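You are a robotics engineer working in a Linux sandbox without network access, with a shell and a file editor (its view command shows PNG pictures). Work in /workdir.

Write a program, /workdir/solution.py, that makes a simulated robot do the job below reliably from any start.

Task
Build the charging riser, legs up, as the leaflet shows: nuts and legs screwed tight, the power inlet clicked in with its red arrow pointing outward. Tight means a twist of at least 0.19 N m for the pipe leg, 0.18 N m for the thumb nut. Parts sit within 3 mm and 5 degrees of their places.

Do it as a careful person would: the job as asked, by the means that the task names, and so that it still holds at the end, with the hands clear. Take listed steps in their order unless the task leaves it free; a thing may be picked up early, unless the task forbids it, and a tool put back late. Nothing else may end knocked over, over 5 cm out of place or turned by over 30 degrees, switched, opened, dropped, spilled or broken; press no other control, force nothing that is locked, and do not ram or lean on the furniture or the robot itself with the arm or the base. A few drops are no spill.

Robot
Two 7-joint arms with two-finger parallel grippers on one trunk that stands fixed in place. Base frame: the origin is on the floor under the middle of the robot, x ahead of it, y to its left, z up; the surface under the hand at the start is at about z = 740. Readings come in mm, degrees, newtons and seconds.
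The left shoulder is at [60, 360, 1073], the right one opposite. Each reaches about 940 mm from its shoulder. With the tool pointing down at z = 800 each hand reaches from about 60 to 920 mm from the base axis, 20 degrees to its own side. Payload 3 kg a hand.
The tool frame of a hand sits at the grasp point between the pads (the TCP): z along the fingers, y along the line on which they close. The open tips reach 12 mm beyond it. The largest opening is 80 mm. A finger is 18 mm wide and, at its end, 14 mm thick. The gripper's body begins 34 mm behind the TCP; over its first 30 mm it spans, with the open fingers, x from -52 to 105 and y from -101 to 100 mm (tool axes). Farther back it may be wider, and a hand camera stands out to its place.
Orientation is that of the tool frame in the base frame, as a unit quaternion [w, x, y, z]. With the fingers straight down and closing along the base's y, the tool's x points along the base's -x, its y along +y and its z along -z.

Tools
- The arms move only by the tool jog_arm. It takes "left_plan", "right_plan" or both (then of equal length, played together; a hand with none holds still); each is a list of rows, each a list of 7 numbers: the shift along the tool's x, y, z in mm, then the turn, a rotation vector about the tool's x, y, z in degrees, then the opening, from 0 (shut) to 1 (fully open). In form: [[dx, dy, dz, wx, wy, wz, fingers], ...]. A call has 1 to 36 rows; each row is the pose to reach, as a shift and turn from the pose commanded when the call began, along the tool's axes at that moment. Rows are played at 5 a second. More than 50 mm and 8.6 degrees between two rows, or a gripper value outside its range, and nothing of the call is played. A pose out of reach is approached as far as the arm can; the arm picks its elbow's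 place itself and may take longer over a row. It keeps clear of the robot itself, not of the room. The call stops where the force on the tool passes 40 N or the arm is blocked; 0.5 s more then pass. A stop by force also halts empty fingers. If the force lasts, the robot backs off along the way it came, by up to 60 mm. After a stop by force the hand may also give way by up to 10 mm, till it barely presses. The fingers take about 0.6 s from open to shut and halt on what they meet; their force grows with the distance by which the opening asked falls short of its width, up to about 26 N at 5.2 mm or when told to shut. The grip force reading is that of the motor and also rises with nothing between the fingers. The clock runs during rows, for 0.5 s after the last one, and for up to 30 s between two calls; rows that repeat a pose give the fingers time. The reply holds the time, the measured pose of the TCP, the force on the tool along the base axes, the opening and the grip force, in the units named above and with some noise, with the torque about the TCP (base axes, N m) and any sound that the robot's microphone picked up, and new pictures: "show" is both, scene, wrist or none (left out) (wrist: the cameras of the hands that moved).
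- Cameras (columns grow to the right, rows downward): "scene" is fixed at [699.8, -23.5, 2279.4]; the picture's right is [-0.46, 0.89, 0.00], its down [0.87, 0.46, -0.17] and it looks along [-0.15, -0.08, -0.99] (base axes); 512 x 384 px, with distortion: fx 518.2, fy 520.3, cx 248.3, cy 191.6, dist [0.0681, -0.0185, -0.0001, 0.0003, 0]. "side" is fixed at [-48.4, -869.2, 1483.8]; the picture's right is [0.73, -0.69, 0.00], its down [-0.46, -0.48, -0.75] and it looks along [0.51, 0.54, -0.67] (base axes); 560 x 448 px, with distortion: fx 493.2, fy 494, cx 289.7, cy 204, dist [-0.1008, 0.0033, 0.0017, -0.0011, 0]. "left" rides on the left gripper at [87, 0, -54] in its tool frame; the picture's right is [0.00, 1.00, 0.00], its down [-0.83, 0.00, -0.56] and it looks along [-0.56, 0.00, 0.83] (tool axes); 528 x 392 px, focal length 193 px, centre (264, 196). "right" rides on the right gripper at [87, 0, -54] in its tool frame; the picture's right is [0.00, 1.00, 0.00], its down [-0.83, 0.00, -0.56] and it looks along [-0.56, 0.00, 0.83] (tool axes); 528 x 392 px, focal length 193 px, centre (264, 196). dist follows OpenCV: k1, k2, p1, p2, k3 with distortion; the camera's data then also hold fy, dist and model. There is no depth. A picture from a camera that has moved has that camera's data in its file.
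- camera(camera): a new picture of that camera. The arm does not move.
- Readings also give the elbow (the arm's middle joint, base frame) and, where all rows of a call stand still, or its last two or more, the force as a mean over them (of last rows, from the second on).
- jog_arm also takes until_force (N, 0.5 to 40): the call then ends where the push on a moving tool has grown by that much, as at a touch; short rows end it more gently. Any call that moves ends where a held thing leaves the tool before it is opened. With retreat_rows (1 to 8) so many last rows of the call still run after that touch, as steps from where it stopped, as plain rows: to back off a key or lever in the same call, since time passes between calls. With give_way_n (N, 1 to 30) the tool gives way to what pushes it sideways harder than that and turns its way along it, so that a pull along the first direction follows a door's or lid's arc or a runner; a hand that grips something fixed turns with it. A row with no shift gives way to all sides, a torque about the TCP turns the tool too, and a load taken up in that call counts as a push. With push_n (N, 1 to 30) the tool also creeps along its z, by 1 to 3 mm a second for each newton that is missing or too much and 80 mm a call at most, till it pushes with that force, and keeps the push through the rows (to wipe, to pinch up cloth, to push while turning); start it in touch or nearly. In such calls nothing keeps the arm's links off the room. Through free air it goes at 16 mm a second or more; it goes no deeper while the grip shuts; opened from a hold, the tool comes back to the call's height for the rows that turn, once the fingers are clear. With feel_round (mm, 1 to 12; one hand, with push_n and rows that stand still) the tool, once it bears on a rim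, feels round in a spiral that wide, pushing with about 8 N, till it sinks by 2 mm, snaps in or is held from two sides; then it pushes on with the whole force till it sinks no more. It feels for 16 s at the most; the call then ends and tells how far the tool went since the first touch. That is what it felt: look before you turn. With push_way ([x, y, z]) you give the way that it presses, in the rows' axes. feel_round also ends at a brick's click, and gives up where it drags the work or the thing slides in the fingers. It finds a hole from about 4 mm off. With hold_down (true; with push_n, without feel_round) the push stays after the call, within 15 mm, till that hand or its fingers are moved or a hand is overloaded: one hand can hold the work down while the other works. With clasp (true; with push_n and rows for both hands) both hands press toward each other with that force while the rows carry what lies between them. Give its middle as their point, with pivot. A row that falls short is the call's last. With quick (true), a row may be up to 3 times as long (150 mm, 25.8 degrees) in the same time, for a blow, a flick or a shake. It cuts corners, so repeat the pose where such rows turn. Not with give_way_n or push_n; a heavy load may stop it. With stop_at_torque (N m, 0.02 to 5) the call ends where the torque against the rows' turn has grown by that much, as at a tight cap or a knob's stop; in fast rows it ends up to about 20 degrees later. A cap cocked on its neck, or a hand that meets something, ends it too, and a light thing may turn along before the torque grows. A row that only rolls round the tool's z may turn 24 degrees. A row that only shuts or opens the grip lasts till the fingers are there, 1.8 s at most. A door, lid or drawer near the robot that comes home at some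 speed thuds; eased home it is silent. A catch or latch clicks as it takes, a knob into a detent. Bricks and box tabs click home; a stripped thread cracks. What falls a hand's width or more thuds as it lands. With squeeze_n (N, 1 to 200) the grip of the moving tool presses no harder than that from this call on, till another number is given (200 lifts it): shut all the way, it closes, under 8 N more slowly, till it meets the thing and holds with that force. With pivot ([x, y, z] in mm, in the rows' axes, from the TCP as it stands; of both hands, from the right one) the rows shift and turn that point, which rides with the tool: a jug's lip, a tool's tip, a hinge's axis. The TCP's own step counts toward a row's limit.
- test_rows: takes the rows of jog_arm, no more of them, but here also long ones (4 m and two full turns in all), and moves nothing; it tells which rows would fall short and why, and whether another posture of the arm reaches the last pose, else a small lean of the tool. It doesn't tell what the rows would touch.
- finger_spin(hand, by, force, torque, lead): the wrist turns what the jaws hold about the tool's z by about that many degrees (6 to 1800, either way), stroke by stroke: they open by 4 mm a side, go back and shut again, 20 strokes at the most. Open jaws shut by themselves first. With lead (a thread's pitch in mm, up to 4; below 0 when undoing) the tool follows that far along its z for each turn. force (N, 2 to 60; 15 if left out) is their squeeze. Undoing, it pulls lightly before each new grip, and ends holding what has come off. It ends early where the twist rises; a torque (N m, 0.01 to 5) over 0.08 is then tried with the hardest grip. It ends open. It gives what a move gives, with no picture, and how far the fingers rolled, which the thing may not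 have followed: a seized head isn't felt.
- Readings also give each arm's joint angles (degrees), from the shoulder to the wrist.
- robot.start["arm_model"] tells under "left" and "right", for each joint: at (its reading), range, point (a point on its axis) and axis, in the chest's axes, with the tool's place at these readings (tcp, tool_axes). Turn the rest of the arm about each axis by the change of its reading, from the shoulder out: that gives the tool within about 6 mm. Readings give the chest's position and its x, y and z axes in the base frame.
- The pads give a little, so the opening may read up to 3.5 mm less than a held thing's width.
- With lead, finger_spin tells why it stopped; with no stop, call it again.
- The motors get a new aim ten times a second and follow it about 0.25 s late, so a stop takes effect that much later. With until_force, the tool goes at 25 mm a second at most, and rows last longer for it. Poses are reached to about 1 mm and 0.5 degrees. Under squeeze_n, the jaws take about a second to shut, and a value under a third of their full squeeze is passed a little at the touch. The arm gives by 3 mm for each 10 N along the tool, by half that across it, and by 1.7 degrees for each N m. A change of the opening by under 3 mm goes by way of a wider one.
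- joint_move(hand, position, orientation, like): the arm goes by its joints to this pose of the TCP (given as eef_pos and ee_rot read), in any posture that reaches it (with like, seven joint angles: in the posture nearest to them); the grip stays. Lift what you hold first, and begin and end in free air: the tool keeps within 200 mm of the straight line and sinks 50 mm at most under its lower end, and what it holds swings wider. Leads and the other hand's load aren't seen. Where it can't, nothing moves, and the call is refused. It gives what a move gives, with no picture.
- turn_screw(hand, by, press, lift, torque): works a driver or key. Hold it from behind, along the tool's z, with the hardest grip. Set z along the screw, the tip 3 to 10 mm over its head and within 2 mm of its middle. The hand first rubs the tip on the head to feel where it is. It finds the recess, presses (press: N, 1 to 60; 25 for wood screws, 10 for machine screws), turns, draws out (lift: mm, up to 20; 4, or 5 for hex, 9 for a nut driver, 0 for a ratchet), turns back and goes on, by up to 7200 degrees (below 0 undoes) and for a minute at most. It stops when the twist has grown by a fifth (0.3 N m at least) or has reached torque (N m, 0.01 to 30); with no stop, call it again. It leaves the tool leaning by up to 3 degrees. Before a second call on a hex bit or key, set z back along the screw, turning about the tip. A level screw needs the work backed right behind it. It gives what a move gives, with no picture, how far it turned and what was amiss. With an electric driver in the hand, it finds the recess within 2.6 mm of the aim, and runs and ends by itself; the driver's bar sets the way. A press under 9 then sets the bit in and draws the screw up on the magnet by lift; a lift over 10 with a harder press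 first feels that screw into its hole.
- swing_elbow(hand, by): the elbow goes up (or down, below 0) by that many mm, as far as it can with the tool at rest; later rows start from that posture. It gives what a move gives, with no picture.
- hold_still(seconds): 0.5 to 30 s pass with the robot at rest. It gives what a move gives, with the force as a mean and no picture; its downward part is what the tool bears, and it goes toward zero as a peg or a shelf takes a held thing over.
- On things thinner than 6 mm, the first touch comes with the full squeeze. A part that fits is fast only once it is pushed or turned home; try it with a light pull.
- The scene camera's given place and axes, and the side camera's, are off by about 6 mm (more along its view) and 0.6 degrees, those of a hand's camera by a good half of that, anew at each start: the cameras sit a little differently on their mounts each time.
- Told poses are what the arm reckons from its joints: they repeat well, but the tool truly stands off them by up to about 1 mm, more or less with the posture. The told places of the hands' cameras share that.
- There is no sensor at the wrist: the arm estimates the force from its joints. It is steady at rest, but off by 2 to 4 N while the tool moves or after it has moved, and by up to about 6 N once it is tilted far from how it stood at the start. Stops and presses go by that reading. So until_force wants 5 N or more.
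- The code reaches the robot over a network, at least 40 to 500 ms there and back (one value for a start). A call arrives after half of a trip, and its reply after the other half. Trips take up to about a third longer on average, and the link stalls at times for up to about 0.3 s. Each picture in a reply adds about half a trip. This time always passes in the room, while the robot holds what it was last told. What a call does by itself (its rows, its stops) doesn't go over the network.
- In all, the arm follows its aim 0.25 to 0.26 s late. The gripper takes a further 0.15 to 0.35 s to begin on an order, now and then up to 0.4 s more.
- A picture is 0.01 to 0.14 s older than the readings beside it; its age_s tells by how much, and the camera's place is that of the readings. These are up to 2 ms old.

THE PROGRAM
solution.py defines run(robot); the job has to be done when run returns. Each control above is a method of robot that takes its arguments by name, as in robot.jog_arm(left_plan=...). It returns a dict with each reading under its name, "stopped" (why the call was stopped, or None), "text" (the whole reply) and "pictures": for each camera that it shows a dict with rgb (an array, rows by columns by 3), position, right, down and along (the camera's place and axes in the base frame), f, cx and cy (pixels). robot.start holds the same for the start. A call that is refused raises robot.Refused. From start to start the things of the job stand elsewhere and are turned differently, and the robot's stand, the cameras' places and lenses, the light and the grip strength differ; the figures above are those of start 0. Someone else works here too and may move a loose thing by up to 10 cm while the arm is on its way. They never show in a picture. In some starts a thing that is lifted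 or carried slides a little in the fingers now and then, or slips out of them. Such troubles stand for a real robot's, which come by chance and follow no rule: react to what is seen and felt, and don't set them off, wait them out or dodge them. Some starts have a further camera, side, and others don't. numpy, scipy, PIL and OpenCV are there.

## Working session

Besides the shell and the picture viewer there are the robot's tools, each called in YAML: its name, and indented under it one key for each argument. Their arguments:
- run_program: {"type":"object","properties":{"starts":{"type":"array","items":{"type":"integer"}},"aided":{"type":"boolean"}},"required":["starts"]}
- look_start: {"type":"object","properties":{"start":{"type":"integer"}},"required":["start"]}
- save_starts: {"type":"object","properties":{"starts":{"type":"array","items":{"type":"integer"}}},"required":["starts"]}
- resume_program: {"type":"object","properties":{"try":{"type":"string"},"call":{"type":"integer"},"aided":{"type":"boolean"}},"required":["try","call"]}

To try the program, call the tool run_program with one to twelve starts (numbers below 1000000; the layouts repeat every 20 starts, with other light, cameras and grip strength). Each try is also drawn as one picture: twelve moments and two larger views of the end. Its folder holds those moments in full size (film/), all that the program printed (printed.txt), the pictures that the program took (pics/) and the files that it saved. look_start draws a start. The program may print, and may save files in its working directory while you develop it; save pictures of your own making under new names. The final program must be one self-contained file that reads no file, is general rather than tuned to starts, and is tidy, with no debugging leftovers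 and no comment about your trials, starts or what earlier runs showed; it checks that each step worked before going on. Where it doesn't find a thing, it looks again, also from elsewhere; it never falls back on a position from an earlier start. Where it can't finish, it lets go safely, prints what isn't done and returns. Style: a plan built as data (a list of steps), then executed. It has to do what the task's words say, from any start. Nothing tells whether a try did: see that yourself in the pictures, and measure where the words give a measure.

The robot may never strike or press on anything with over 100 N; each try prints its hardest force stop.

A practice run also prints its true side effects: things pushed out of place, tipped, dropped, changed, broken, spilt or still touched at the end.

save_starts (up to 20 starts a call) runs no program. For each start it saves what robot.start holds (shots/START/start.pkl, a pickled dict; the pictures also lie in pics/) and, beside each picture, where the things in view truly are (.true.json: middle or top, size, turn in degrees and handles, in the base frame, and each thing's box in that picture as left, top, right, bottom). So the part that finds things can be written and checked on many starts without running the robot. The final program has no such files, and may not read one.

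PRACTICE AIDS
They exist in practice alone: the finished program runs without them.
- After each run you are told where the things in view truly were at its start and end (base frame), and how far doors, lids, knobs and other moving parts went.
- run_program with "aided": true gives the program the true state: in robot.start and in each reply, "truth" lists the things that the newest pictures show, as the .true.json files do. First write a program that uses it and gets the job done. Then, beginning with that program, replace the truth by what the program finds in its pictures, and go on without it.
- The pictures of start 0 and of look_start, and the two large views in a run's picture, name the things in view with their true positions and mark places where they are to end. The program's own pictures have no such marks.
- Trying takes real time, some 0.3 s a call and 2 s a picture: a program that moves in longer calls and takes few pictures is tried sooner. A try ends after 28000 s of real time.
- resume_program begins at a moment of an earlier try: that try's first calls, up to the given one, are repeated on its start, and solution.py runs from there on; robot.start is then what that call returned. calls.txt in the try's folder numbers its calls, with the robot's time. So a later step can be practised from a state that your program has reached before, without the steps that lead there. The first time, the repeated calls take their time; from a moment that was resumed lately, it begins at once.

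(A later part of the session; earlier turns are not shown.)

```bash
cd /workdir && ls -la . src tmp runs && cat src/a_geometry.py src/dev.py src/d_arm.py
```

```text
.:
total 48
drwxr-xr-x  8 agent agent  4096 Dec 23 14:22 .
drwxr-xr-x 22 root  root   4096 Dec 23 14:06 ..
drwxr-xr-x  2 agent agent  4096 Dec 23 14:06 pics
drwxr-xr-x  7 agent agent  4096 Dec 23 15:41 runs
drwxr-xr-x 22 agent agent  4096 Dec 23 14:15 shots
-rw-r--r--  1 agent agent 12949 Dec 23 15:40 solution.py
drwxr-xr-x  2 agent agent  4096 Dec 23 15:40 src
drwxr-xr-x  3 agent agent  4096 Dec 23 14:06 start0
drwxr-xr-x  2 agent agent  4096 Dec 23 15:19 tmp

runs:
total 28
drwxr-xr-x 7 agent agent 4096 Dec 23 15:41 .
drwxr-xr-x 8 agent agent 4096 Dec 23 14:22 ..
drwxr-xr-x 4 agent agent 4096 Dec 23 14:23 002_start0
drwxr-xr-x 4 agent agent 4096 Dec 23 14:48 003_start0
drwxr-xr-x 4 agent agent 4096 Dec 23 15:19 004_start0
drwxr-xr-x 4 agent agent 4096 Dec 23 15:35 005_start0
drwxr-xr-x 4 agent agent 4096 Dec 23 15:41 006_start0

src:
total 36
drwxr-xr-x 2 agent agent 4096 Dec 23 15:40 .
drwxr-xr-x 8 agent agent 4096 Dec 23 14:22 ..
-rw-r--r-- 1 agent agent 2315 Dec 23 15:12 a_geometry.py
-rw-r--r-- 1 agent agent 6827 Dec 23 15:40 d_arm.py
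-rw-r--r-- 1 agent agent 1119 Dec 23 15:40 dev.py
-rw-r--r-- 1 agent agent 1075 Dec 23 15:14 exp2.py
-rw-r--r-- 1 agent agent 1534 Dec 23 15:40 exp3.py
-rw-r--r-- 1 agent agent 1999 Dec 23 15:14 explib.py

tmp:
total 27220
drwxr-xr-x 2 agent agent    4096 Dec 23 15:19 .
drwxr-xr-x 8 agent agent    4096 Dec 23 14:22 ..
-rw-r--r-- 1 agent agent 2010292 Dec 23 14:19 a.png
-rw-r--r-- 1 agent agent 2120590 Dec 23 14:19 b.png
-rw-r--r-- 1 agent agent     326 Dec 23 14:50 cal0.pkl
-rw-r--r-- 1 agent agent    3209 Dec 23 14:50 cal0.py
-rw-r--r-- 1 agent agent     516 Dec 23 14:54 cal1.pkl
-rw-r--r-- 1 agent agent    2788 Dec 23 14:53 fitb.py
-rw-r--r-- 1 agent agent    2681 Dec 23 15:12 fitp.py
-rw-r--r-- 1 agent agent    1610 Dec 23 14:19 geo.py
-rw-r--r-- 1 agent agent     853 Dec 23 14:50 k.py
-rw-r--r-- 1 agent agent 1915723 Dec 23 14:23 l0.png
-rw-r--r-- 1 agent agent 2631729 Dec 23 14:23 l1.png
-rw-r--r-- 1 agent agent 2769429 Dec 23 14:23 l2.png
-rw-r--r-- 1 agent agent 2024871 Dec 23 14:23 l3.png
-rw-r--r-- 1 agent agent     817 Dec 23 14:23 leaf.py
-rw-r--r-- 1 agent agent 3017638 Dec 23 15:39 m.png
-rw-r--r-- 1 agent agent 1978459 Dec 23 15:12 m2.png
-rw-r--r-- 1 agent agent     779 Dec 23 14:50 meas.py
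-rw-r--r-- 1 agent agent     869 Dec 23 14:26 mont.py
-rw-r--r-- 1 agent agent    2677 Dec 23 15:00 ov.py
-rw-r--r-- 1 agent agent 2754016 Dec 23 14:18 sc0.png
-rw-r--r-- 1 agent agent 2831814 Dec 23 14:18 sc12.png
-rw-r--r-- 1 agent agent  911840 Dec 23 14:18 sc18.png
-rw-r--r-- 1 agent agent 2820151 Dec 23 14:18 sc6.png
-rw-r--r-- 1 agent agent     420 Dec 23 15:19 showlog.py
-rw-r--r-- 1 agent agent     725 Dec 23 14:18 truth.py
"""Builds the charging riser, legs up, in the order of its leaflet.

Everything is found with the hand cameras, which are first calibrated on the board.
Lengths are in mm and angles in degrees; poses are 4 x 4 matrices.
"""
import itertools
import re
from dataclasses import dataclass, field

import cv2
import numpy as np
from scipy.ndimage import map_coordinates
from scipy.optimize import least_squares
from scipy.spatial.transform import Rotation


class Trouble(Exception):
    """Something did not go as planned."""


# ---------------------------------------------------------------- geometry

X, Y, Z, RX, RY, RZ = range(6)
inv, norm = np.linalg.inv, np.linalg.norm


def pose_of(x=0.0, y=0.0, z=0.0, rx=0.0, ry=0.0, rz=0.0):
    """The pose given by a shift and a rotation vector."""
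    pose = np.eye(4)
    pose[:3, :3] = cv2.Rodrigues(np.radians([rx, ry, rz]))[0]
    pose[:3, 3] = x, y, z
    return pose


def vector_of(pose):
    return np.r_[pose[:3, 3], Rotation.from_matrix(pose[:3, :3]).as_rotvec(degrees=True)]


def apply(pose, points):
    return np.asarray(points, float) @ pose[:3, :3].T + pose[:3, 3]


def raised(pose, height):
    return pose_of(z=height) @ pose


def yaw_of(pose):
    return np.degrees(np.arctan2(pose[1, 0], pose[0, 0]))


def tilt_of(pose):
    return np.degrees(np.arccos(np.clip(pose[2, 2], -1, 1)))


def wrapped(angle, period=360):
    return (angle + period / 2) % period - period / 2


def ring(radius, z, count=32):
    angle = np.linspace(0, 2 * np.pi, count, endpoint=False)
    return np.c_[radius * np.cos(angle), radius * np.sin(angle), np.full(count, z)]


def lathe(*profile):
    """The corners of a convex turned body, from (radius, z) pairs."""
    return np.vstack([ring(radius, z) for radius, z in profile])


def block(length, width, height, radius):
    """The corners of a block with rounded upright edges that stands on the origin."""
    middles = itertools.product(*[(radius - side / 2, side / 2 - radius) for side in (length, width)], (0, height))
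    return np.vstack([ring(radius, 0, 12) + middle for middle in middles])


def grid(*axes):
    return np.stack(np.meshgrid(*axes, indexing="ij"), -1).reshape(-1, len(axes)).astype(float)


def rectangle(x0, x1, y0, y1):
    return np.array([[x1, y1], [x0, y1], [x0, y0], [x1, y0]], float)


import pickle, time
np.set_printoptions(precision=2, suppress=True, linewidth=220)
LOG = []
TRACE = open("trace.txt", "w")
NCALL = [0]
def note(*a):
    print(*a); print("##", *a, file=TRACE, flush=True)
def trace_call(arm, control, arguments, reply):
    NCALL[0] += 1
    extra = [l.replace("the commanded pose now lies on the row's line, as far along as the tool got", "") for l in reply["text"].split("\n") if not l.startswith(("left_", "right_", "chest", "time_s", "left joints", "right joints", "stops so far"))]
    args = {k: (len(v) if k.endswith("plan") else v) for k, v in arguments.items() if k not in ("position", "orientation", "like", "hand", "camera")}
    e = vector_of(arm.pose @ inv(FINGERS_DOWN))
    print(NCALL[0], reply["time_s"], arm.side[0], control[:6], " ".join(f"{k[-7:]}={v}" for k, v in args.items()), e[:3].round(1), "yaw %.1f tilt %.1f" % (yaw_of(arm.pose @ inv(FINGERS_DOWN)), 180 - tilt_of(arm.pose)), "F", arm.force, "tw %.2f" % arm.twist, "o", arm.opening, arm.joints.round().astype(int), *extra, file=TRACE, flush=True)
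def save_log():
    pickle.dump(LOG, open("log.pkl", "wb"))


# ---------------------------------------------------------------- arms

FINGERS_DOWN = pose_of(ry=180)
WRIST_MIDDLE, WRIST_SPAN = -45, 140     # the part of joint 7's range that plans may use
ROW_SHIFT, ROW_TURN, ROW_ROLL, MOST_ROWS = 45, 8.4, 23.5, 36


class Linkage:
    """The kinematics of one arm."""

    def __init__(self, model, chest):
        self.zero = np.array(model["at"])
        self.points = apply(chest, model["point"])
        self.axes = np.array([chest[:3, :3] @ axis / norm(axis) for axis in model["axis"]])
        turn = Rotation.from_matrix(np.transpose(model["tool_axes"])).as_rotvec(degrees=True)
        self.tool = chest @ pose_of(*model["tcp"], *turn)
        self.shoulder = self.points[0]
        self.roll_sign = np.sign(self.axes[6] @ self.tool[:3, 2])

    def forward(self, joints):
        """The tool's pose, and a point on each joint's axis with that axis."""
        motion, points, axes = np.eye(4), [], []
        for point, axis, angle in zip(self.points, self.axes, joints - self.zero):
            points.append(apply(motion, point))
            axes.append(motion[:3, :3] @ axis)
            turn = pose_of(0, 0, 0, *axis * angle)
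            turn[:3, 3] = point - apply(turn, point)
            motion = motion @ turn
        return motion @ self.tool, np.array(points), np.array(axes)

    def posture(self, pose):
        """The joint angles that reach the pose with the elbow up, or None."""
        bearing = np.degrees(np.arctan2(pose[1, 3] - self.shoulder[1], pose[0, 3] - self.shoulder[0]))
        joints = np.array([bearing * np.sign(self.axes[0, 2]), 20, 0, 125, 0, 35, 0])
        joints[6] = self.roll_sign * yaw_of(inv(self.forward(joints)[0]) @ pose)
        ease = np.array([1, 1, 0.2, 1, 1, 1, 1])
        for _ in range(25):
            tool, points, axes = self.forward(joints)
            error = np.r_[pose[:3, 3] - tool[:3, 3], 300 * np.radians(vector_of(pose @ inv(tool))[3:])]
            if norm(error) < 1:
                joints[6] = WRIST_MIDDLE + wrapped(joints[6] - WRIST_MIDDLE)
                return joints
            slope = np.c_[np.cross(axes, tool[:3, 3] - points), 300 * axes].T * ease
            step = np.degrees(ease * (slope.T @ np.linalg.solve(slope @ slope.T + 25 * np.eye(6), error)))
            joints += step / max(1, abs(step).max() / 30)
            joints[3] = max(joints[3], 50)
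        return None

    def bones(self, joints):
        """Balls (middles, radii) that cover the wrist and the forearm."""
        _, points, axes = self.forward(joints)
        wrist, elbow, inward = points[5], points[3], -np.sign(self.shoulder[1]) * axes[5]
        layout = np.array([(0, -10, 50), (0, 30, 50), (0, 75, 52), (0.15, 80, 42), (0.3, 75, 38), (0.45, 60, 42),
                           (0.6, 15, 62), (0.8, 0, 66)])
        return wrist + layout[:, :1] * (elbow - wrist) + layout[:, 1:2] * inward, layout[:, 2]


class Slipped(Trouble):
    """The part has left the fingers."""


class Arm:
    """One arm: its latest readings, the pose it was last told to hold, and its moves."""

    def __init__(self, robot, side):
        start = robot.start
        chest = pose_of(*start["chest position"])
        chest[:3, :3] = Rotation.from_matrix(np.transpose(start["chest axes"])).as_matrix()
        self.robot, self.side = robot, side
        self.linkage = Linkage(start["arm_model"][side], chest)
        self.load = None
        self.read(start)
        self.aim, self.aim_known, self.jaws = self.pose, True, self.opening

    def read(self, reply):
        w, x, y, z = reply[f"{self.side}_ee_rot"]
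        self.pose = pose_of(*reply[f"{self.side}_eef_pos"], *Rotation.from_quat([x, y, z, w]).as_rotvec(degrees=True))
        self.joints = np.array(reply[f"{self.side}_joint angles"])
        self.opening = reply[f"{self.side}_opening"]
        self.force = np.array(reply[f"{self.side}_force"])
        self.twist = -float(self.pose[:3, 2] @ reply[f"{self.side}_ft_torque"])

    def call(self, control, **arguments):
        reply = getattr(self.robot, control)(**arguments)
        self.read(reply)
        trace_call(self, control, arguments, reply)  #DEV
        return reply

    def play(self, poses, jaws=None, **options):
        """Plays one row for each pose, with the openings in mm. Raises at any stop that was not asked for."""
        jaws = np.broadcast_to(self.jaws if jaws is None else jaws, len(poses))
        rows = [[*vector_of(inv(self.aim) @ pose).round(3).tolist(), float(np.clip(opening / 80, 0, 1))]
                for pose, opening in zip(poses, jaws)]
        reply = self.call("jog_arm", **{f"{self.side}_plan": rows}, **options)
        text, was_known = reply["text"], self.aim_known
        self.jaws, self.aim_known = jaws[-1], "push_n" not in options
        astray = "out of reach" in text
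        self.aim = poses[-1] if was_known and self.aim_known and not (reply["stopped"] or astray) else self.pose
        if self.load and ("left the tool" in text or self.opening < 8):
            raise Slipped("a part slipped out of the fingers")
        if astray or "passed its limit" in text or "blocked" in text:
            raise Trouble(f"the {self.side} arm fell short: {reply['stopped'] or 'out of reach'}")
        return reply

    def follow(self, poses, jaws=None, **options):
        for first in range(0, len(poses), MOST_ROWS):
            reply = self.play(poses[first:first + MOST_ROWS], jaws, **options)
            if reply["stopped"]:
                break
        return reply

    def move(self, pose, jaws=None, stride=ROW_SHIFT, **options):
        return self.follow(line(self.aim, pose, stride), jaws, **options)

    def set_jaws(self, opening, **options):
        return self.play([self.aim], opening, **options)


def line(start, end, stride=ROW_SHIFT, roll=None):
    """Row poses from start to end. Of the rolls round the tool's z that lead there, the one nearest `roll` is taken."""
    across = np.cross(start[:3, 2], end[:3, 2])
    lean = across / max(norm(across), 1e-9) * np.degrees(np.arctan2(norm(across), start[:3, 2] @ end[:3, 2]))
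    spin = yaw_of(inv(pose_of(0, 0, 0, *lean) @ start) @ end)
    if roll is not None:
        spin = roll + wrapped(spin - roll)
    shift = end[:3, 3] - start[:3, 3]
    count = max(1, int(np.ceil(max(norm(shift) / stride, np.hypot(norm(lean), spin) / ROW_TURN))))
    poses = []
    for part in np.arange(1, count + 1) / count:
        poses.append(pose_of(0, 0, 0, *lean * part) @ start @ pose_of(rz=spin * part))
        poses[-1][:3, 3] = start[:3, 3] + shift * part
    return poses


def rolls(start, angle, stride=ROW_ROLL):
    """Row poses that only roll round the tool's z."""
    count = max(1, int(np.ceil(abs(angle) / stride)))
    return [start @ pose_of(rz=angle * k / count) for k in range(1, count + 1)]
```

```bash
cd /workdir && cat src/exp3.py && tail -n 80 solution.py && cat tmp/geo.py tmp/truth.py tmp/mont.py tmp/showlog.py
```

```text
BL=pose_of(526.39-.55,-131.63-.15,769.57,rz=-6)
def T(x,y,z,yaw): return pose_of(x-.55,y-.15,z,rz=yaw)@FINGERS_DOWN
def TB(x,y,z,yaw): return BL@pose_of(x,y,z,rz=yaw)@FINGERS_DOWN
def shot(A,tag):
    r=A.call('camera',camera=A.side);LOG.append((A.side,tag,r['pictures'][A.side],A.opening));note(tag)
def go(A,P,jaws=None):
    q=A.linkage.posture(P);note('ik',q)
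    A.follow(line(A.aim,P,roll=(q[6]-A.joints[6])*A.linkage.roll_sign),jaws)
def up(A,z,**k): return A.move(raised(A.aim,z-A.aim[2,3]),**k)
def pick(A,name,P,w,travel):
    up(A,max(travel,A.aim[2,3]));go(A,raised(P,travel-P[2,3]),w+20);A.move(raised(P,45));shot(A,name+' hover')
    A.move(P,stride=15);A.set_jaws(0,squeeze_n=200);shot(A,name+' grip');A.load=name;up(A,travel)
def screw(A,pitch,w,n):
    A.load=None;total=0
    for k in range(n):
        s=A.linkage.roll_sign
        room=135-s*(A.joints[6]-WRIST_MIDDLE)
        a=raised(A.aim,-pitch*room/360);y0=A.pose
        ps=[A.aim,a]+rolls(a,room)
        r=A.play(ps,0,stop_at_torque=.3)
        turned=room+wrapped(yaw_of(inv(y0)@A.pose)-room+150)-150;total+=turned
        note('stroke',k,room,turned,total,A.twist)
        if r['stopped']:
            A.call('hold_still',seconds=1)
            for j in range(3):
                if s*(A.joints[6]-WRIST_MIDDLE)<130:
                    ps=rolls(A.aim,10,3);A.play(ps+[ps[-1]]*2)
        tw=A.twist
        back=-135-s*(A.joints[6]-WRIST_MIDDLE)
        A.set_jaws(w+8)
        if r['stopped'] and tw-A.twist>.25: break
        A.play(rolls(A.aim,back))
        return self.play([self.aim], opening, **options)


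def line(start, end, stride=ROW_SHIFT, roll=None):
    """Row poses from start to end. Of the rolls round the tool's z that lead there, the one nearest `roll` is taken."""
    across = np.cross(start[:3, 2], end[:3, 2])
    lean = across / max(norm(across), 1e-9) * np.degrees(np.arctan2(norm(across), start[:3, 2] @ end[:3, 2]))
    spin = yaw_of(inv(pose_of(0, 0, 0, *lean) @ start) @ end)
    if roll is not None:
        spin = roll + wrapped(spin - roll)
    shift = end[:3, 3] - start[:3, 3]
    count = max(1, int(np.ceil(max(norm(shift) / stride, np.hypot(norm(lean), spin) / ROW_TURN))))
    poses = []
    for part in np.arange(1, count + 1) / count:
        poses.append(pose_of(0, 0, 0, *lean * part) @ start @ pose_of(rz=spin * part))
        poses[-1][:3, 3] = start[:3, 3] + shift * part
    return poses


def rolls(start, angle, stride=ROW_ROLL):
    """Row poses that only roll round the tool's z."""
    count = max(1, int(np.ceil(abs(angle) / stride)))
    return [start @ pose_of(rz=angle * k / count) for k in range(1, count + 1)]

BL=pose_of(526.39-.55,-131.63-.15,769.57,rz=-6)
def T(x,y,z,yaw): return pose_of(x-.55,y-.15,z,rz=yaw)@FINGERS_DOWN
def TB(x,y,z,yaw): return BL@pose_of(x,y,z,rz=yaw)@FINGERS_DOWN
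def shot(A,tag):
    r=A.call('camera',camera=A.side);LOG.append((A.side,tag,r['pictures'][A.side],A.opening));note(tag)
def go(A,P,jaws=None):
    q=A.linkage.posture(P);note('ik',q)
    A.follow(line(A.aim,P,roll=(q[6]-A.joints[6])*A.linkage.roll_sign),jaws)
def up(A,z,**k): return A.move(raised(A.aim,z-A.aim[2,3]),**k)
def pick(A,name,P,w,travel):
    up(A,max(travel,A.aim[2,3]));go(A,raised(P,travel-P[2,3]),w+20);A.move(raised(P,45));shot(A,name+' hover')
    A.move(P,stride=15);A.set_jaws(0,squeeze_n=200);shot(A,name+' grip');A.load=name;up(A,travel)
def screw(A,pitch,w,n):
    A.load=None;total=0
    for k in range(n):
        s=A.linkage.roll_sign
        room=135-s*(A.joints[6]-WRIST_MIDDLE)
        a=raised(A.aim,-pitch*room/360);y0=A.pose
        ps=[A.aim,a]+rolls(a,room)
        r=A.play(ps,0,stop_at_torque=.3)
        turned=room+wrapped(yaw_of(inv(y0)@A.pose)-room+150)-150;total+=turned
        note('stroke',k,room,turned,total,A.twist)
        if r['stopped']:
            A.call('hold_still',seconds=1)
            for j in range(3):
                if s*(A.joints[6]-WRIST_MIDDLE)<130:
                    ps=rolls(A.aim,10,3);A.play(ps+[ps[-1]]*2)
        tw=A.twist
        back=-135-s*(A.joints[6]-WRIST_MIDDLE)
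        A.set_jaws(w+8)
        if r['stopped'] and tw-A.twist>.25: break
        A.play(rolls(A.aim,back))
def run(robot):
  L,R=Arm(robot,'left'),Arm(robot,'right')
  try:
    for k in range(2):
      try: pick(L,'flange',T(*[(374,35.3),(372,-72)][k],739.6+21,-6),37,860);break
      except Slipped: L.load=None
    go(L,TB(-52,160,90,0));L.move(TB(-52,160,51,0));shot(L,'flange over')
    up(L,769.6+19,stride=4,until_force=8);L.load=None
    L.set_jaws(55);up(L,840);shot(L,'flange done')
    pick(L,'leg',T(584,261.7,859.6,-6),27,940)
    go(L,TB(-52,160,170,50));L.move(TB(-52,160,130,50));shot(L,'leg over')
    up(L,869.6,stride=4,until_force=6);shot(L,'leg on')
    screw(L,1.5,27,18)
    up(L,940);shot(L,'leg done')
    pick(L,'glide',T(611.6,387.9,739.6+26,-96),30,950)
    go(L,TB(-52,160,180,-90));L.move(TB(-52,160,26+121+8,-90));shot(L,'glide over')
    up(L,769.6+121+6,stride=4,until_force=8)
    L.play([L.aim]*8,push_n=15)
    L.play([L.aim]*8,push_n=25);shot(L,'glide in');L.load=None
    L.set_jaws(55);up(L,960);shot(L,'glide done')
    go(L,T(480,150,1050,-96));go(R,T(500,-130,1000,0))
    L.move(pose_of(500,60,1040,rz=-90)@pose_of(ry=-45)@FINGERS_DOWN);shot(L,'hand')
    go(R,T(500,-130,1000,90));shot(L,'hand')
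  finally: save_log()
import numpy as np, cv2, json, pickle
def load(path):
    d=json.load(open(path.replace('.png','.json')))
    d={k:(np.array(v,float) if isinstance(v,list) else v) for k,v in d.items()}
    d['rgb']=cv2.imread(path)[:,:,::-1].copy(); return d
def Rc(p): return np.array([p['right'],p['down'],p['along']],float)
def project(p,P):
    P=np.asarray(P,float); q=(P-p['position'])@Rc(p).T
    x=q[...,0]/q[...,2]; y=q[...,1]/q[...,2]
    if 'dist' in p:
        k1,k2,p1,p2,k3=p['dist']; r2=x*x+y*y; g=1+k1*r2+k2*r2**2+k3*r2**3
        x,y=x*g+2*p1*x*y+p2*(r2+2*x*x), y*g+p1*(r2+2*y*y)+2*p2*x*y
    return np.stack([p['f']*x+p['cx'],p.get('fy',p['f'])*y+p['cy']],-1)
def ray(p,uv):
    K=np.array([[p['f'],0,p['cx']],[0,p.get('fy',p['f']),p['cy']],[0,0,1]])
    n=cv2.undistortPoints(np.array(uv,float).reshape(-1,1,2),K,np.array(p.get('dist',np.zeros(5)),float)).reshape(-1,2)
    d=np.c_[n,np.ones(len(n))]@Rc(p); d/=np.linalg.norm(d,axis=1)[:,None]
    return d.reshape(np.shape(uv)[:-1]+(3,))
def onz(p,uv,z):
    d=ray(p,uv); return p['position']+d*((z-p['position'][2])/d[...,2:3])
def tri(obs):
    A=np.zeros((3,3));b=np.zeros(3)
    for p,uv in obs:
        d=ray(p,uv); M=np.eye(3)-np.outer(d,d); A+=M;b+=M@p['position']
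    return np.linalg.solve(A,b)
def warp(p,o,ex,ey,w,h):
    u,v=np.meshgrid(np.arange(w),np.arange(h))
    P=np.array(o,float)+u[...,None]*np.array(ex,float)+v[...,None]*np.array(ey,float)
    uv=project(p,P).astype(np.float32)
    return cv2.remap(p['rgb'],uv[...,0],uv[...,1],cv2.INTER_CUBIC)
def save(n,im): cv2.imwrite(n,np.ascontiguousarray(im[:,:,::-1]) if im.ndim==3 else im)
import json,glob,pickle
def things(s):
    out={}
    for f in glob.glob(f'/workdir/shots/{s}/pics/*.true.json'):
        for t in json.load(open(f))['things']:
            out[(t['name'],tuple(t.get('centre',t.get('top'))))]=t
    return sorted(out.values(),key=lambda t:t['name'])
if __name__=='__main__':
  for s in range(20):
    d=pickle.load(open(f'/workdir/shots/{s}/start.pkl','rb'))
    print(s,d['left_eef_pos'],d['right_eef_pos'])
    by={}
    for t in things(s): by.setdefault(t['name'],[]).append('%d,%d'%tuple(t['centre'][:2])+('/%d'%t['yaw'] if t['name'] in('cover plate',) else ''))
    print('   ',' | '.join(k.split()[-1]+' '+' '.join(v) for k,v in by.items()), set(t['foot_top_z'][0] for t in things(s)))
import sys,cv2,numpy as np,glob
def mont(ims,cols,out,scale=1):
    h=max(i.shape[0] for i in ims);w=max(i.shape[1] for i in ims)
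    ims=[cv2.copyMakeBorder(i,0,h-i.shape[0],0,w-i.shape[1],0) for i in ims]
    while len(ims)%cols: ims.append(np.zeros_like(ims[0]))
    m=np.vstack([np.hstack(ims[i:i+cols]) for i in range(0,len(ims),cols)])
    cv2.imwrite(out,cv2.resize(m,None,fx=scale,fy=scale,interpolation=cv2.INTER_CUBIC if scale>1 else cv2.INTER_AREA))
if __name__=='__main__':
    d=glob.glob(f'/workdir/runs/{int(sys.argv[1]):03d}_*')[0];cols=int(sys.argv[2]);sc=float(sys.argv[3])
    ims=[]
    for a in sys.argv[4:]:
        f=sorted(glob.glob(f'{d}/pics/{int(a):03d}_*.png'))[0] if a.isdigit() else f'{d}/pics/{a}.png'
        im=cv2.imread(f);cv2.putText(im,a,(3,im.shape[0]-4),0,.4,(0,0,255),1);ims.append(im)
    mont(ims,cols,'/workdir/tmp/m.png',sc)
import pickle,sys
from mont import *
d=glob.glob(f'/workdir/runs/{int(sys.argv[1]):03d}_*')[0]
log=pickle.load(open(d+'/log.pkl','rb'));ims=[]
for i,(n,t,p,o) in enumerate(log):
    if len(sys.argv)>4 and str(i) not in sys.argv[4:]: continue
    im=np.ascontiguousarray(p['rgb'][70:,100:428,::-1]);cv2.putText(im,f'{i} {t}',(3,318),0,.45,(0,0,255),1);ims.append(im)
mont(ims,int(sys.argv[2]),'m.png',float(sys.argv[3]))
```

```bash
cd /workdir && sed -i "s/r=A.call('camera',camera=A.side)/r=A.robot.camera(camera=A.side)/" solution.py src/exp3.py && grep -n "robot.camera" solution.py
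```

```text
243:    r=A.robot.camera(camera=A.side);LOG.append((A.side,tag,r['pictures'][A.side],A.opening));note(tag)
```

run_program:
  starts: [0]
  aided: true

```text
start 0: the program ran to its end; ended at 140 s after 79 calls; force stops 0; side effects: none; picture: runs/007_start0/film.png
truly, at the start (base frame, mm): leg flange middle [374.0, 35.0, 750.0], turned -93.0 degrees; foot glide middle [388.0, 147.0, 754.0], turned 138.0 degrees; leg flange middle [372.0, -72.0, 750.0], turned -102.0 degrees; foot glide middle [360.0, 218.0, 754.0], turned -178.0 degrees; leg flange middle [365.0, -170.0, 750.0], turned -96.0 degrees; foot glide middle [569.0, 132.0, 754.0], turned 32.0 degrees; leg flange middle [426.0, -558.0, 750.0], turned 90.0 degrees; foot glide middle [611.0, 388.0, 754.0], turned 45.0 degrees; charging coil unit middle [332.0, -377.0, 747.0], turned 48.0 degrees; foam pad middle [735.0, -553.0, 744.0], turned -144.0 degrees; charging coil unit middle [351.0, -655.0, 747.0], turned -153.0 degrees; foam pad middle [518.0, -631.0, 744.0], turned 137.0 degrees; cover plate middle [510.0, -435.0, 754.0], turned -6.0 degrees; pipe leg middle [429.0, 278.0, 817.0], turned -96.0 degrees; pipe leg middle [506.0, 270.0, 817.0], turned -96.0 degrees; pipe leg middle [584.0, 262.0, 817.0], turned -96.0 degrees
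truly, at the end (base frame, mm): leg flange middle [491.0, 34.0, 781.0], turned -93.0 degrees; foot glide middle [388.0, 147.0, 754.0], turned 138.0 degrees; leg flange middle [372.0, -72.0, 750.0], turned -102.0 degrees; foot glide middle [360.0, 218.0, 754.0], turned -178.0 degrees; leg flange middle [365.0, -170.0, 750.0], turned -96.0 degrees; foot glide middle [569.0, 132.0, 754.0], turned 32.0 degrees; leg flange middle [426.0, -558.0, 750.0], turned 90.0 degrees; foot glide middle [491.0, 34.0, 890.0], turned 46.0 degrees; charging coil unit middle [332.0, -377.0, 747.0], turned 48.0 degrees; foam pad middle [735.0, -553.0, 744.0], turned -144.0 degrees; charging coil unit middle [351.0, -655.0, 747.0], turned -153.0 degrees; foam pad middle [518.0, -631.0, 744.0], turned 137.0 degrees; cover plate middle [510.0, -435.0, 754.0], turned -6.0 degrees; pipe leg middle [429.0, 278.0, 817.0], turned -96.0 degrees; pipe leg middle [506.0, 270.0, 817.0], turned -96.0 degrees; pipe leg middle [491.0, 34.0, 833.0], turned -58.0 degrees
ik [ 46.     7.17   0.   146.91   0.01  25.92  39.98]
flange hover
flange grip
ik [ 37.2   18.33   0.   129.35   0.    32.32  31.18]
flange over
flange done
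ik [ 10.64   7.85   0.   129.74   0.    42.41   4.62]
leg hover
leg grip
ik [ 37.2    9.1    0.   128.07   0.    42.83  81.18]
leg over
leg on
stroke 0 263.9 264.4369195644095 264.4369195644095 0.2798442239730896
stroke 1 254.9 255.76924798765037 520.2061675520599 0.03933408266366942
stroke 2 253.7 254.3192735503098 774.5254411023698 -0.0904421539129191
stroke 3 253.4 253.59522131996766 1028.1206624223373 0.12040303662387562
stroke 4 252.8 87.65663236428594 1115.7772947866233 0.2587299722270873
stroke 5 263.4 9.858955059714162 1125.6362498463375 0.12003721764631857
leg done
ik [ -2.88   9.67   0.   125.42   0.    44.9  -98.9 ]
glide hover
glide grip
ik [ 37.21   8.08   0.   127.71   0.    44.2  -58.81]
glide over
glide in
glide done
ik [ 26.6  -11.97   0.   135.35   0.01  56.62 -69.42]
ik [ 27.62  -3.78  -0.   134.24  -0.    49.54  27.64]
hand
ik [ 27.62  -3.78  -0.   134.23  -0.    49.54 -62.36]
hand
```

```bash
cd /workdir && cat runs/007_start0/trace.txt | cut -c1-300 && cd tmp && python showlog.py 7 5 1.0
```

```text
1 1.4 l jog_ar ft_plan=1 [ 479.7   73.3 1045.6] yaw 0.1 tilt 0.0 F [ 0.2  0.  -0.3] tw 0.04 o 80.0 [ 30  -5   4 128   0  57  34]
## ik [ 46.     7.17   0.   146.91   0.01  25.92  39.98]
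2 3.4 l jog_ar ft_plan=5 [373.3  35.1 859.7] yaw -6.1 tilt 0.2 F [-1.8 -1.1  0.9] tw -0.09 o 56.9 [ 35   7  10 147  -3  26  42]
3 4.7 l jog_ar ft_plan=2 [373.7  34.8 805.2] yaw -6.1 tilt 0.3 F [-0.8 -1.2 -2.1] tw 0.10 o 56.9 [ 36  17   8 146  -7  18  45]
## flange hover
4 6.7 l jog_ar ft_plan=3 [372.8  35.2 761. ] yaw -6.1 tilt 0.2 F [-1.3 -1.8  0.4] tw 0.04 o 56.9 [ 39  24   6 144 -10  12  47]
5 8.7 l jog_ar ft_plan=1 ueeze_n=200 [373.4  35.5 760.2] yaw -6.1 tilt 0.3 F [-0.8 -2.6 -0.1] tw -0.08 o 37.8 [ 38  24   5 144 -10  12  47]
## flange grip
6 10.8 l jog_ar ft_plan=3 [372.9  35.5 859.2] yaw -6.0 tilt 0.3 F [-1.  -0.5 -2.6] tw 0.06 o 37.8 [ 34   7  11 147  -3  26  42]
## ik [ 37.2   18.33   0.   129.35   0.    32.32  31.18]
7 12.3 l jog_ar ft_plan=3 [490.8  33.1 859.8] yaw -6.1 tilt 0.3 F [-1.3 -3.3 -1.4] tw 0.05 o 37.8 [ 29  18   8 129  -4  33  34]
8 13.3 l jog_ar ft_plan=1 [490.4  32.7 821.2] yaw -6.1 tilt 0.2 F [ 0.  -1.1 -2.3] tw -0.16 o 37.8 [ 30  24   7 129  -6  28  35]
## flange over
9 16.6 l jog_ar ft_plan=8 l_force=8 [490.7  32.7 790.9] yaw -6.1 tilt 0.3 F [-0.3 -0.9 -1. ] tw 0.14 o 37.8 [ 30  28   6 128  -6  25  36] stopped in row 8 (left hand): the force on the tool changed by as much as was asked; 
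10 18.1 l jog_ar ft_plan=1 [490.8  32.7 791. ] yaw -6.1 tilt 0.3 F [-1.3 -0.9 -0.5] tw 0.11 o 54.6 [ 30  28   6 128  -6  25  36]
11 19.4 l jog_ar ft_plan=2 [490.2  32.6 839.9] yaw -6.1 tilt 0.3 F [-2.1 -0.4 -1.1] tw 0.05 o 54.6 [ 30  21   7 129  -5  30  35]
## flange done
12 21.4 l jog_ar ft_plan=3 [490.1  32.6 939.6] yaw -6.1 tilt 0.3 F [-0.3 -1.1 -0.4] tw 0.06 o 54.6 [ 28   9   9 128  -2  43  32]
## ik [ 10.64   7.85   0.   129.74   0.    42.41   4.62]
13 23.5 l jog_ar ft_plan=6 [582.6 261.2 940.9] yaw -5.8 tilt 0.3 F [ 0.6  0.2 -0.7] tw 0.11 o 46.8 [ 12   8  -2 130   0  42   4]
14 24.6 l jog_ar ft_plan=1 [582.7 261.  906.2] yaw -5.8 tilt 0.3 F [-0.4 -1.1  2.5] tw 0.05 o 46.8 [ 12  12  -2 131   0  37   5]
## leg hover
15 26.6 l jog_ar ft_plan=3 [582.6 261.2 860.6] yaw -5.8 tilt 0.2 F [-0.6 -1.5  1.6] tw -0.04 o 46.8 [ 12  17  -2 131   1  31   4]
16 28.5 l jog_ar ft_plan=1 ueeze_n=200 [582.5 261.2 860.5] yaw -5.8 tilt 0.2 F [-1.1 -0.9 -0.1] tw -0.02 o 26.5 [ 12  17  -2 131   1  31   4]
## leg grip
17 30.4 l jog_ar ft_plan=2 [582.5 261.3 940.8] yaw -5.8 tilt 0.2 F [ 1.1 -1.3 -2.4] tw 0.14 o 26.5 [ 12   8  -2 130   0  42   5]
## ik [ 37.2    9.1    0.   128.07   0.    42.83  81.18]
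18 33.3 l jog_ar ft_plan=6 [490.4  32.5 939.4] yaw 44.1 tilt 0.4 F [ 0.1  0.5 -2.1] tw 0.11 o 26.5 [ 30   9   7 128  -2  42  83]
19 34.3 l jog_ar ft_plan=1 [490.7  33.4 900.2] yaw 44.1 tilt 0.3 F [-0.2  1.4 -0.8] tw -0.01 o 26.5 [ 30  13   7 129  -3  37  83]
## leg over
20 37.2 l jog_ar ft_plan=8 l_force=6 [490.6  32.7 881.2] yaw 44.0 tilt 0.3 F [-0.5 -0.5 -1.5] tw 0.09 o 26.5 [ 30  16   7 129  -4  35  84] stopped in row 7 (left hand): the force on the tool changed by as much as was asked; 
## leg on
21 41.7 l jog_ar ft_plan=14 _torque=0.3 [491.1  32.7 880.5] yaw 139.6 tilt 0.1 F [ 2.  -4.3 -0.1] tw 0.28 o 26.5 [ -11   24   48  128  -28   39 -164]
## stroke 0 263.9 264.4369195644095 264.4369195644095 0.2798442239730896
22 43.9 l jog_ar ft_plan=1 [490.8  32.6 879.6] yaw 140.1 tilt 0.1 F [-0.5 -1.3 -1.5] tw 0.12 o 34.7 [ -11   24   47  128  -28   39 -163]
23 47.0 l jog_ar ft_plan=11 [490.   32.6 880.4] yaw 34.6 tilt 0.5 F [-0.7 -1.8  1.3] tw 0.09 o 34.7 [ 30  16   7 130  -4  35  75]
24 50.8 l jog_ar ft_plan=13 _torque=0.3 [490.8  32.7 879.6] yaw 138.8 tilt 0.2 F [0.2 0.8 1. ] tw 0.04 o 25.7 [ -10   24   47  128  -28   38 -165]
## stroke 1 254.9 255.76924798765037 520.2061675520599 0.03933408266366942
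25 52.6 l jog_ar ft_plan=1 [490.4  32.7 878.5] yaw 138.8 tilt 0.2 F [-2.4 -0.3 -1.5] tw 0.09 o 34.7 [ -10   24   47  128  -28   38 -164]
26 55.7 l jog_ar ft_plan=11 [490.2  33.  879. ] yaw 34.1 tilt 0.2 F [-0.9 -1.9 -1.3] tw 0.17 o 34.7 [ 30  16   7 129  -3  35  74]
27 59.6 l jog_ar ft_plan=13 _torque=0.3 [490.   33.  878.1] yaw 139.8 tilt 0.2 F [-0.4 -3.2  0.2] tw -0.09 o 26.5 [ -11   24   48  128  -29   39 -163]
## stroke 2 253.7 254.3192735503098 774.5254411023698 -0.0904421539129191
28 61.4 l jog_ar ft_plan=1 [490.   33.  878.1] yaw 139.9 tilt 0.3 F [-1.4 -1.7  0.1] tw -0.03 o 34.7 [ -11   24   48  128  -29   39 -163]
29 64.4 l jog_ar ft_plan=11 [490.2  32.8 878. ] yaw 33.4 tilt 0.3 F [ 0.3 -1.2 -0.8] tw -0.03 o 34.7 [ 30  16   7 130  -4  34  73]
30 68.3 l jog_ar ft_plan=13 _torque=0.3 [489.9  33.1 876.9] yaw 139.8 tilt 0.1 F [-3.9  1.6  1.7] tw 0.12 o 26.1 [ -11   24   47  128  -29   39 -163]
## stroke 3 253.4 253.59522131996766 1028.1206624223373 0.12040303662387562
31 69.8 l jog_ar ft_plan=1 [490.4  32.3 877. ] yaw 139.7 tilt 0.2 F [-0.5 -0.9 -0.6] tw 0.11 o 35.5 [ -11   24   47  128  -29   39 -163]
32 72.9 l jog_ar ft_plan=11 [490.5  32.8 876.3] yaw 33.2 tilt 0.0 F [ 0.2 -1.5  0.5] tw -0.02 o 35.5 [ 30  16   7 129  -4  34  73]
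33 75.6 l jog_ar ft_plan=13 _torque=0.3 [490.4  33.1 875.9] yaw -54.4 tilt 0.3 F [ 1.6 -2.3  0.1] tw 0.26 o 26.5 [ 17  17  20 129 -10  35 -10] stopped in row 7 (left hand): the torque grew by the amount asked; the commanded pose is now the measured one
## stroke 4 252.8 87.65663236428594 1115.7772947866233 0.2587299722270873
34 77.4 l hold_s seconds=1 [490.4  33.1 875.9] yaw -54.3 tilt 0.1 F [ 2.3 -3.3  0.4] tw 0.36 o 26.5 [ 17  17  20 129 -10  35 -10]
35 79.5 l jog_ar ft_plan=6 [489.8  34.2 876.1] yaw -64.1 tilt 0.2 F [-3.5  2.8  1.3] tw 0.10 o 26.5 [ 16  17  21 129 -11  35 -19]
36 81.6 l jog_ar ft_plan=6 [490.2  33.4 876.1] yaw -74.2 tilt 0.0 F [-1.2  1.1 -0.5] tw 0.16 o 26.1 [ 14  18  23 129 -12  35 -29]
37 83.7 l jog_ar ft_plan=6 [490.3  32.7 875.8] yaw -83.8 tilt 0.2 F [-1.1 -2.7  1. ] tw 0.21 o 26.5 [ 12  18  24 129 -13  35 -38]
38 85.1 l jog_ar ft_plan=1 [490.3  32.9 875.7] yaw -84.2 tilt 0.3 F [-0.8 -1.5 -0.4] tw 0.10 o 35.5 [ 13  18  24 129 -13  35 -38]
39 87.2 l jog_ar ft_plan=6 [489.8  33.1 876.1] yaw 43.8 tilt 0.4 F [ 0.  -2.  -0.7] tw -0.06 o 35.5 [ 32  16   5 130  -3  34  83]
40 89.2 l jog_ar ft_plan=14 _torque=0.3 [490.   33.7 875.6] yaw 33.9 tilt 0.6 F [ 1.1 -2.5  1.3] tw 0.12 o 26.1 [ 31  16   6 130  -4  34  74] stopped in row 4 (left hand): the torque grew by the amount asked; the commanded pose is now the measured one
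## stroke 5 263.4 9.858955059714162 1125.6362498463375 0.12003721764631857
41 91.1 l hold_s seconds=1 [490.   33.7 875.6] yaw 33.8 tilt 0.6 F [ 0.9 -2.8  1.4] tw 0.04 o 26.1 [ 31  16   6 130  -4  34  74]
42 93.2 l jog_ar ft_plan=6 [489.6  33.6 875.6] yaw 24.0 tilt 0.5 F [-0.3 -1.1  0.2] tw 0.35 o 26.1 [ 30  16   8 130  -5  34  65]
43 95.2 l jog_ar ft_plan=6 [490.2  33.8 875.7] yaw 14.2 tilt 0.6 F [ 0.9 -0.6 -0.7] tw 0.12 o 26.1 [ 28  16   9 130  -6  34  55]
44 97.3 l jog_ar ft_plan=6 [489.5  33.8 875.7] yaw 4.2 tilt 0.4 F [-3.2  0.6  1.2] tw 0.38 o 26.5 [ 26  16  10 130  -6  34  46]
45 99.2 l jog_ar ft_plan=1 [489.5  33.8 875.8] yaw 4.2 tilt 0.4 F [ 0.2 -1.6  0.3] tw 0.09 o 34.7 [ 27  16  10 130  -6  34  46]
46 100.5 l jog_ar ft_plan=2 [490.3  34.1 940. ] yaw 3.6 tilt 0.5 F [ 0.9 -1.4 -0.3] tw 0.12 o 34.7 [ 26   9  12 129  -3  42  43]
## leg done
47 102.1 l jog_ar ft_plan=1 [489.8  34.1 950. ] yaw 3.7 tilt 0.4 F [ 1.7 -1.2 -0.1] tw 0.19 o 34.7 [ 26   8  12 128  -3  44  43]
## ik [ -2.88   9.67   0.   125.42   0.    44.9  -98.9 ]
48 105.4 l jog_ar ft_plan=12 [612.7 387.5 949.5] yaw -96.6 tilt 0.4 F [ 0.2 -1.2 -0.9] tw -0.17 o 49.5 [  -3   10    0  125    0   45 -100]
49 107.0 l jog_ar ft_plan=4 [612.2 386.8 810.1] yaw -96.3 tilt 0.3 F [ 0.3 -1.   1. ] tw 0.10 o 49.5 [ -3  26   0 126   0  28 -99]
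## glide hover
50 109.1 l jog_ar ft_plan=3 [612.1 387.3 765.2] yaw -96.3 tilt 0.3 F [-1.1 -1.8  1. ] tw -0.02 o 49.5 [ -3  33   0 124   0  23 -99]
51 111.1 l jog_ar ft_plan=1 ueeze_n=200 [612.  387.2 765. ] yaw -96.3 tilt 0.3 F [-2.  -1.6  0. ] tw -0.03 o 28.9 [ -3  33   0 124   0  23 -99]
## glide grip
52 113.6 l jog_ar ft_plan=5 [612.1 387.4 949.8] yaw -96.3 tilt 0.1 F [-1.2 -2.5 -0.7] tw -0.03 o 28.9 [ -4  10   2 125   0  45 -99]
## ik [ 37.21   8.08   0.   127.71   0.    44.2  -58.81]
53 116.3 l jog_ar ft_plan=9 [491.1  32.9 949.4] yaw -96.3 tilt 0.1 F [ 0.7 -0.4 -0.1] tw -0.00 o 28.9 [ 18   9  19 128  -4  44 -56]
54 117.4 l jog_ar ft_plan=1 [490.6  32.7 925.1] yaw -96.3 tilt 0.2 F [-0.7 -0.6  0. ] tw 0.25 o 28.9 [ 18  11  19 128  -5  41 -55]
## glide over
55 119.8 l jog_ar ft_plan=7 l_force=8 [490.8  32.8 914.1] yaw -96.3 tilt 0.3 F [-2.4 -0.6 -0.1] tw 0.10 o 28.9 [ 18  12  19 129  -6  40 -55] stopped in row 5 (left hand): the force on the tool changed by as much as was asked; 
56 122.2 l jog_ar ft_plan=8 push_n=15 [490.6  33.3 903.5] yaw -96.3 tilt 0.2 F [-2.7  0.9  0. ] tw 0.03 o 28.9 [ 19  14  18 129  -7  38 -54]
57 124.7 l jog_ar ft_plan=8 push_n=25 [490.7  32.4 897.5] yaw -96.5 tilt 0.3 F [-7.4  4.3 23.2] tw -0.02 o 28.9 [ 19  14  18 129  -7  37 -54]
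## glide in
58 127.6 l jog_ar ft_plan=1 [490.4  32.6 896.8] yaw -96.5 tilt 0.3 F [-0.9  0.6  0.8] tw 0.04 o 54.6 [ 19  14  18 129  -7  37 -54]
59 128.9 l jog_ar ft_plan=2 [490.9  33.  950.7] yaw -96.0 tilt 0.3 F [-0.5 -1.6 -1.2] tw 0.06 o 54.6 [ 18   8  20 128  -4  44 -56]
## glide done
## ik [ 26.6  -11.97   0.   135.35   0.01  56.62 -69.42]
60 131.1 l jog_ar ft_plan=4 [ 479.6  149.7 1040.9] yaw -95.6 tilt 0.1 F [-1.2 -1.9 -1.1] tw 0.27 o 54.6 [ 12 -12  14 136   4  55 -72]
## ik [ 27.62  -3.78  -0.   134.24  -0.    49.54  27.64]
61 133.6 r jog_ar ht_plan=8 [ 499.3 -130.5  999.7] yaw -0.1 tilt 0.2 F [ 1.1  0.  -0.6] tw 0.09 o 80.0 [  5  -4  22 134   2  50  26]
62 135.7 l jog_ar ft_plan=6 [ 500.1   59.5 1031.2] yaw -89.6 tilt 45.1 F [ 0.5 -0.9 -0.4] tw -0.01 o 54.6 [  20   -4    6  136   64   46 -110]
## hand
## ik [ 27.62  -3.78  -0.   134.23  -0.    49.54 -62.36]
63 139.3 r jog_ar ht_plan=11 [ 499.5 -130.   999.8] yaw 90.1 tilt 0.1 F [0.  1.1 0.1] tw 0.02 o 80.0 [  9  -4  19 134   2  50 -64]
## hand
```

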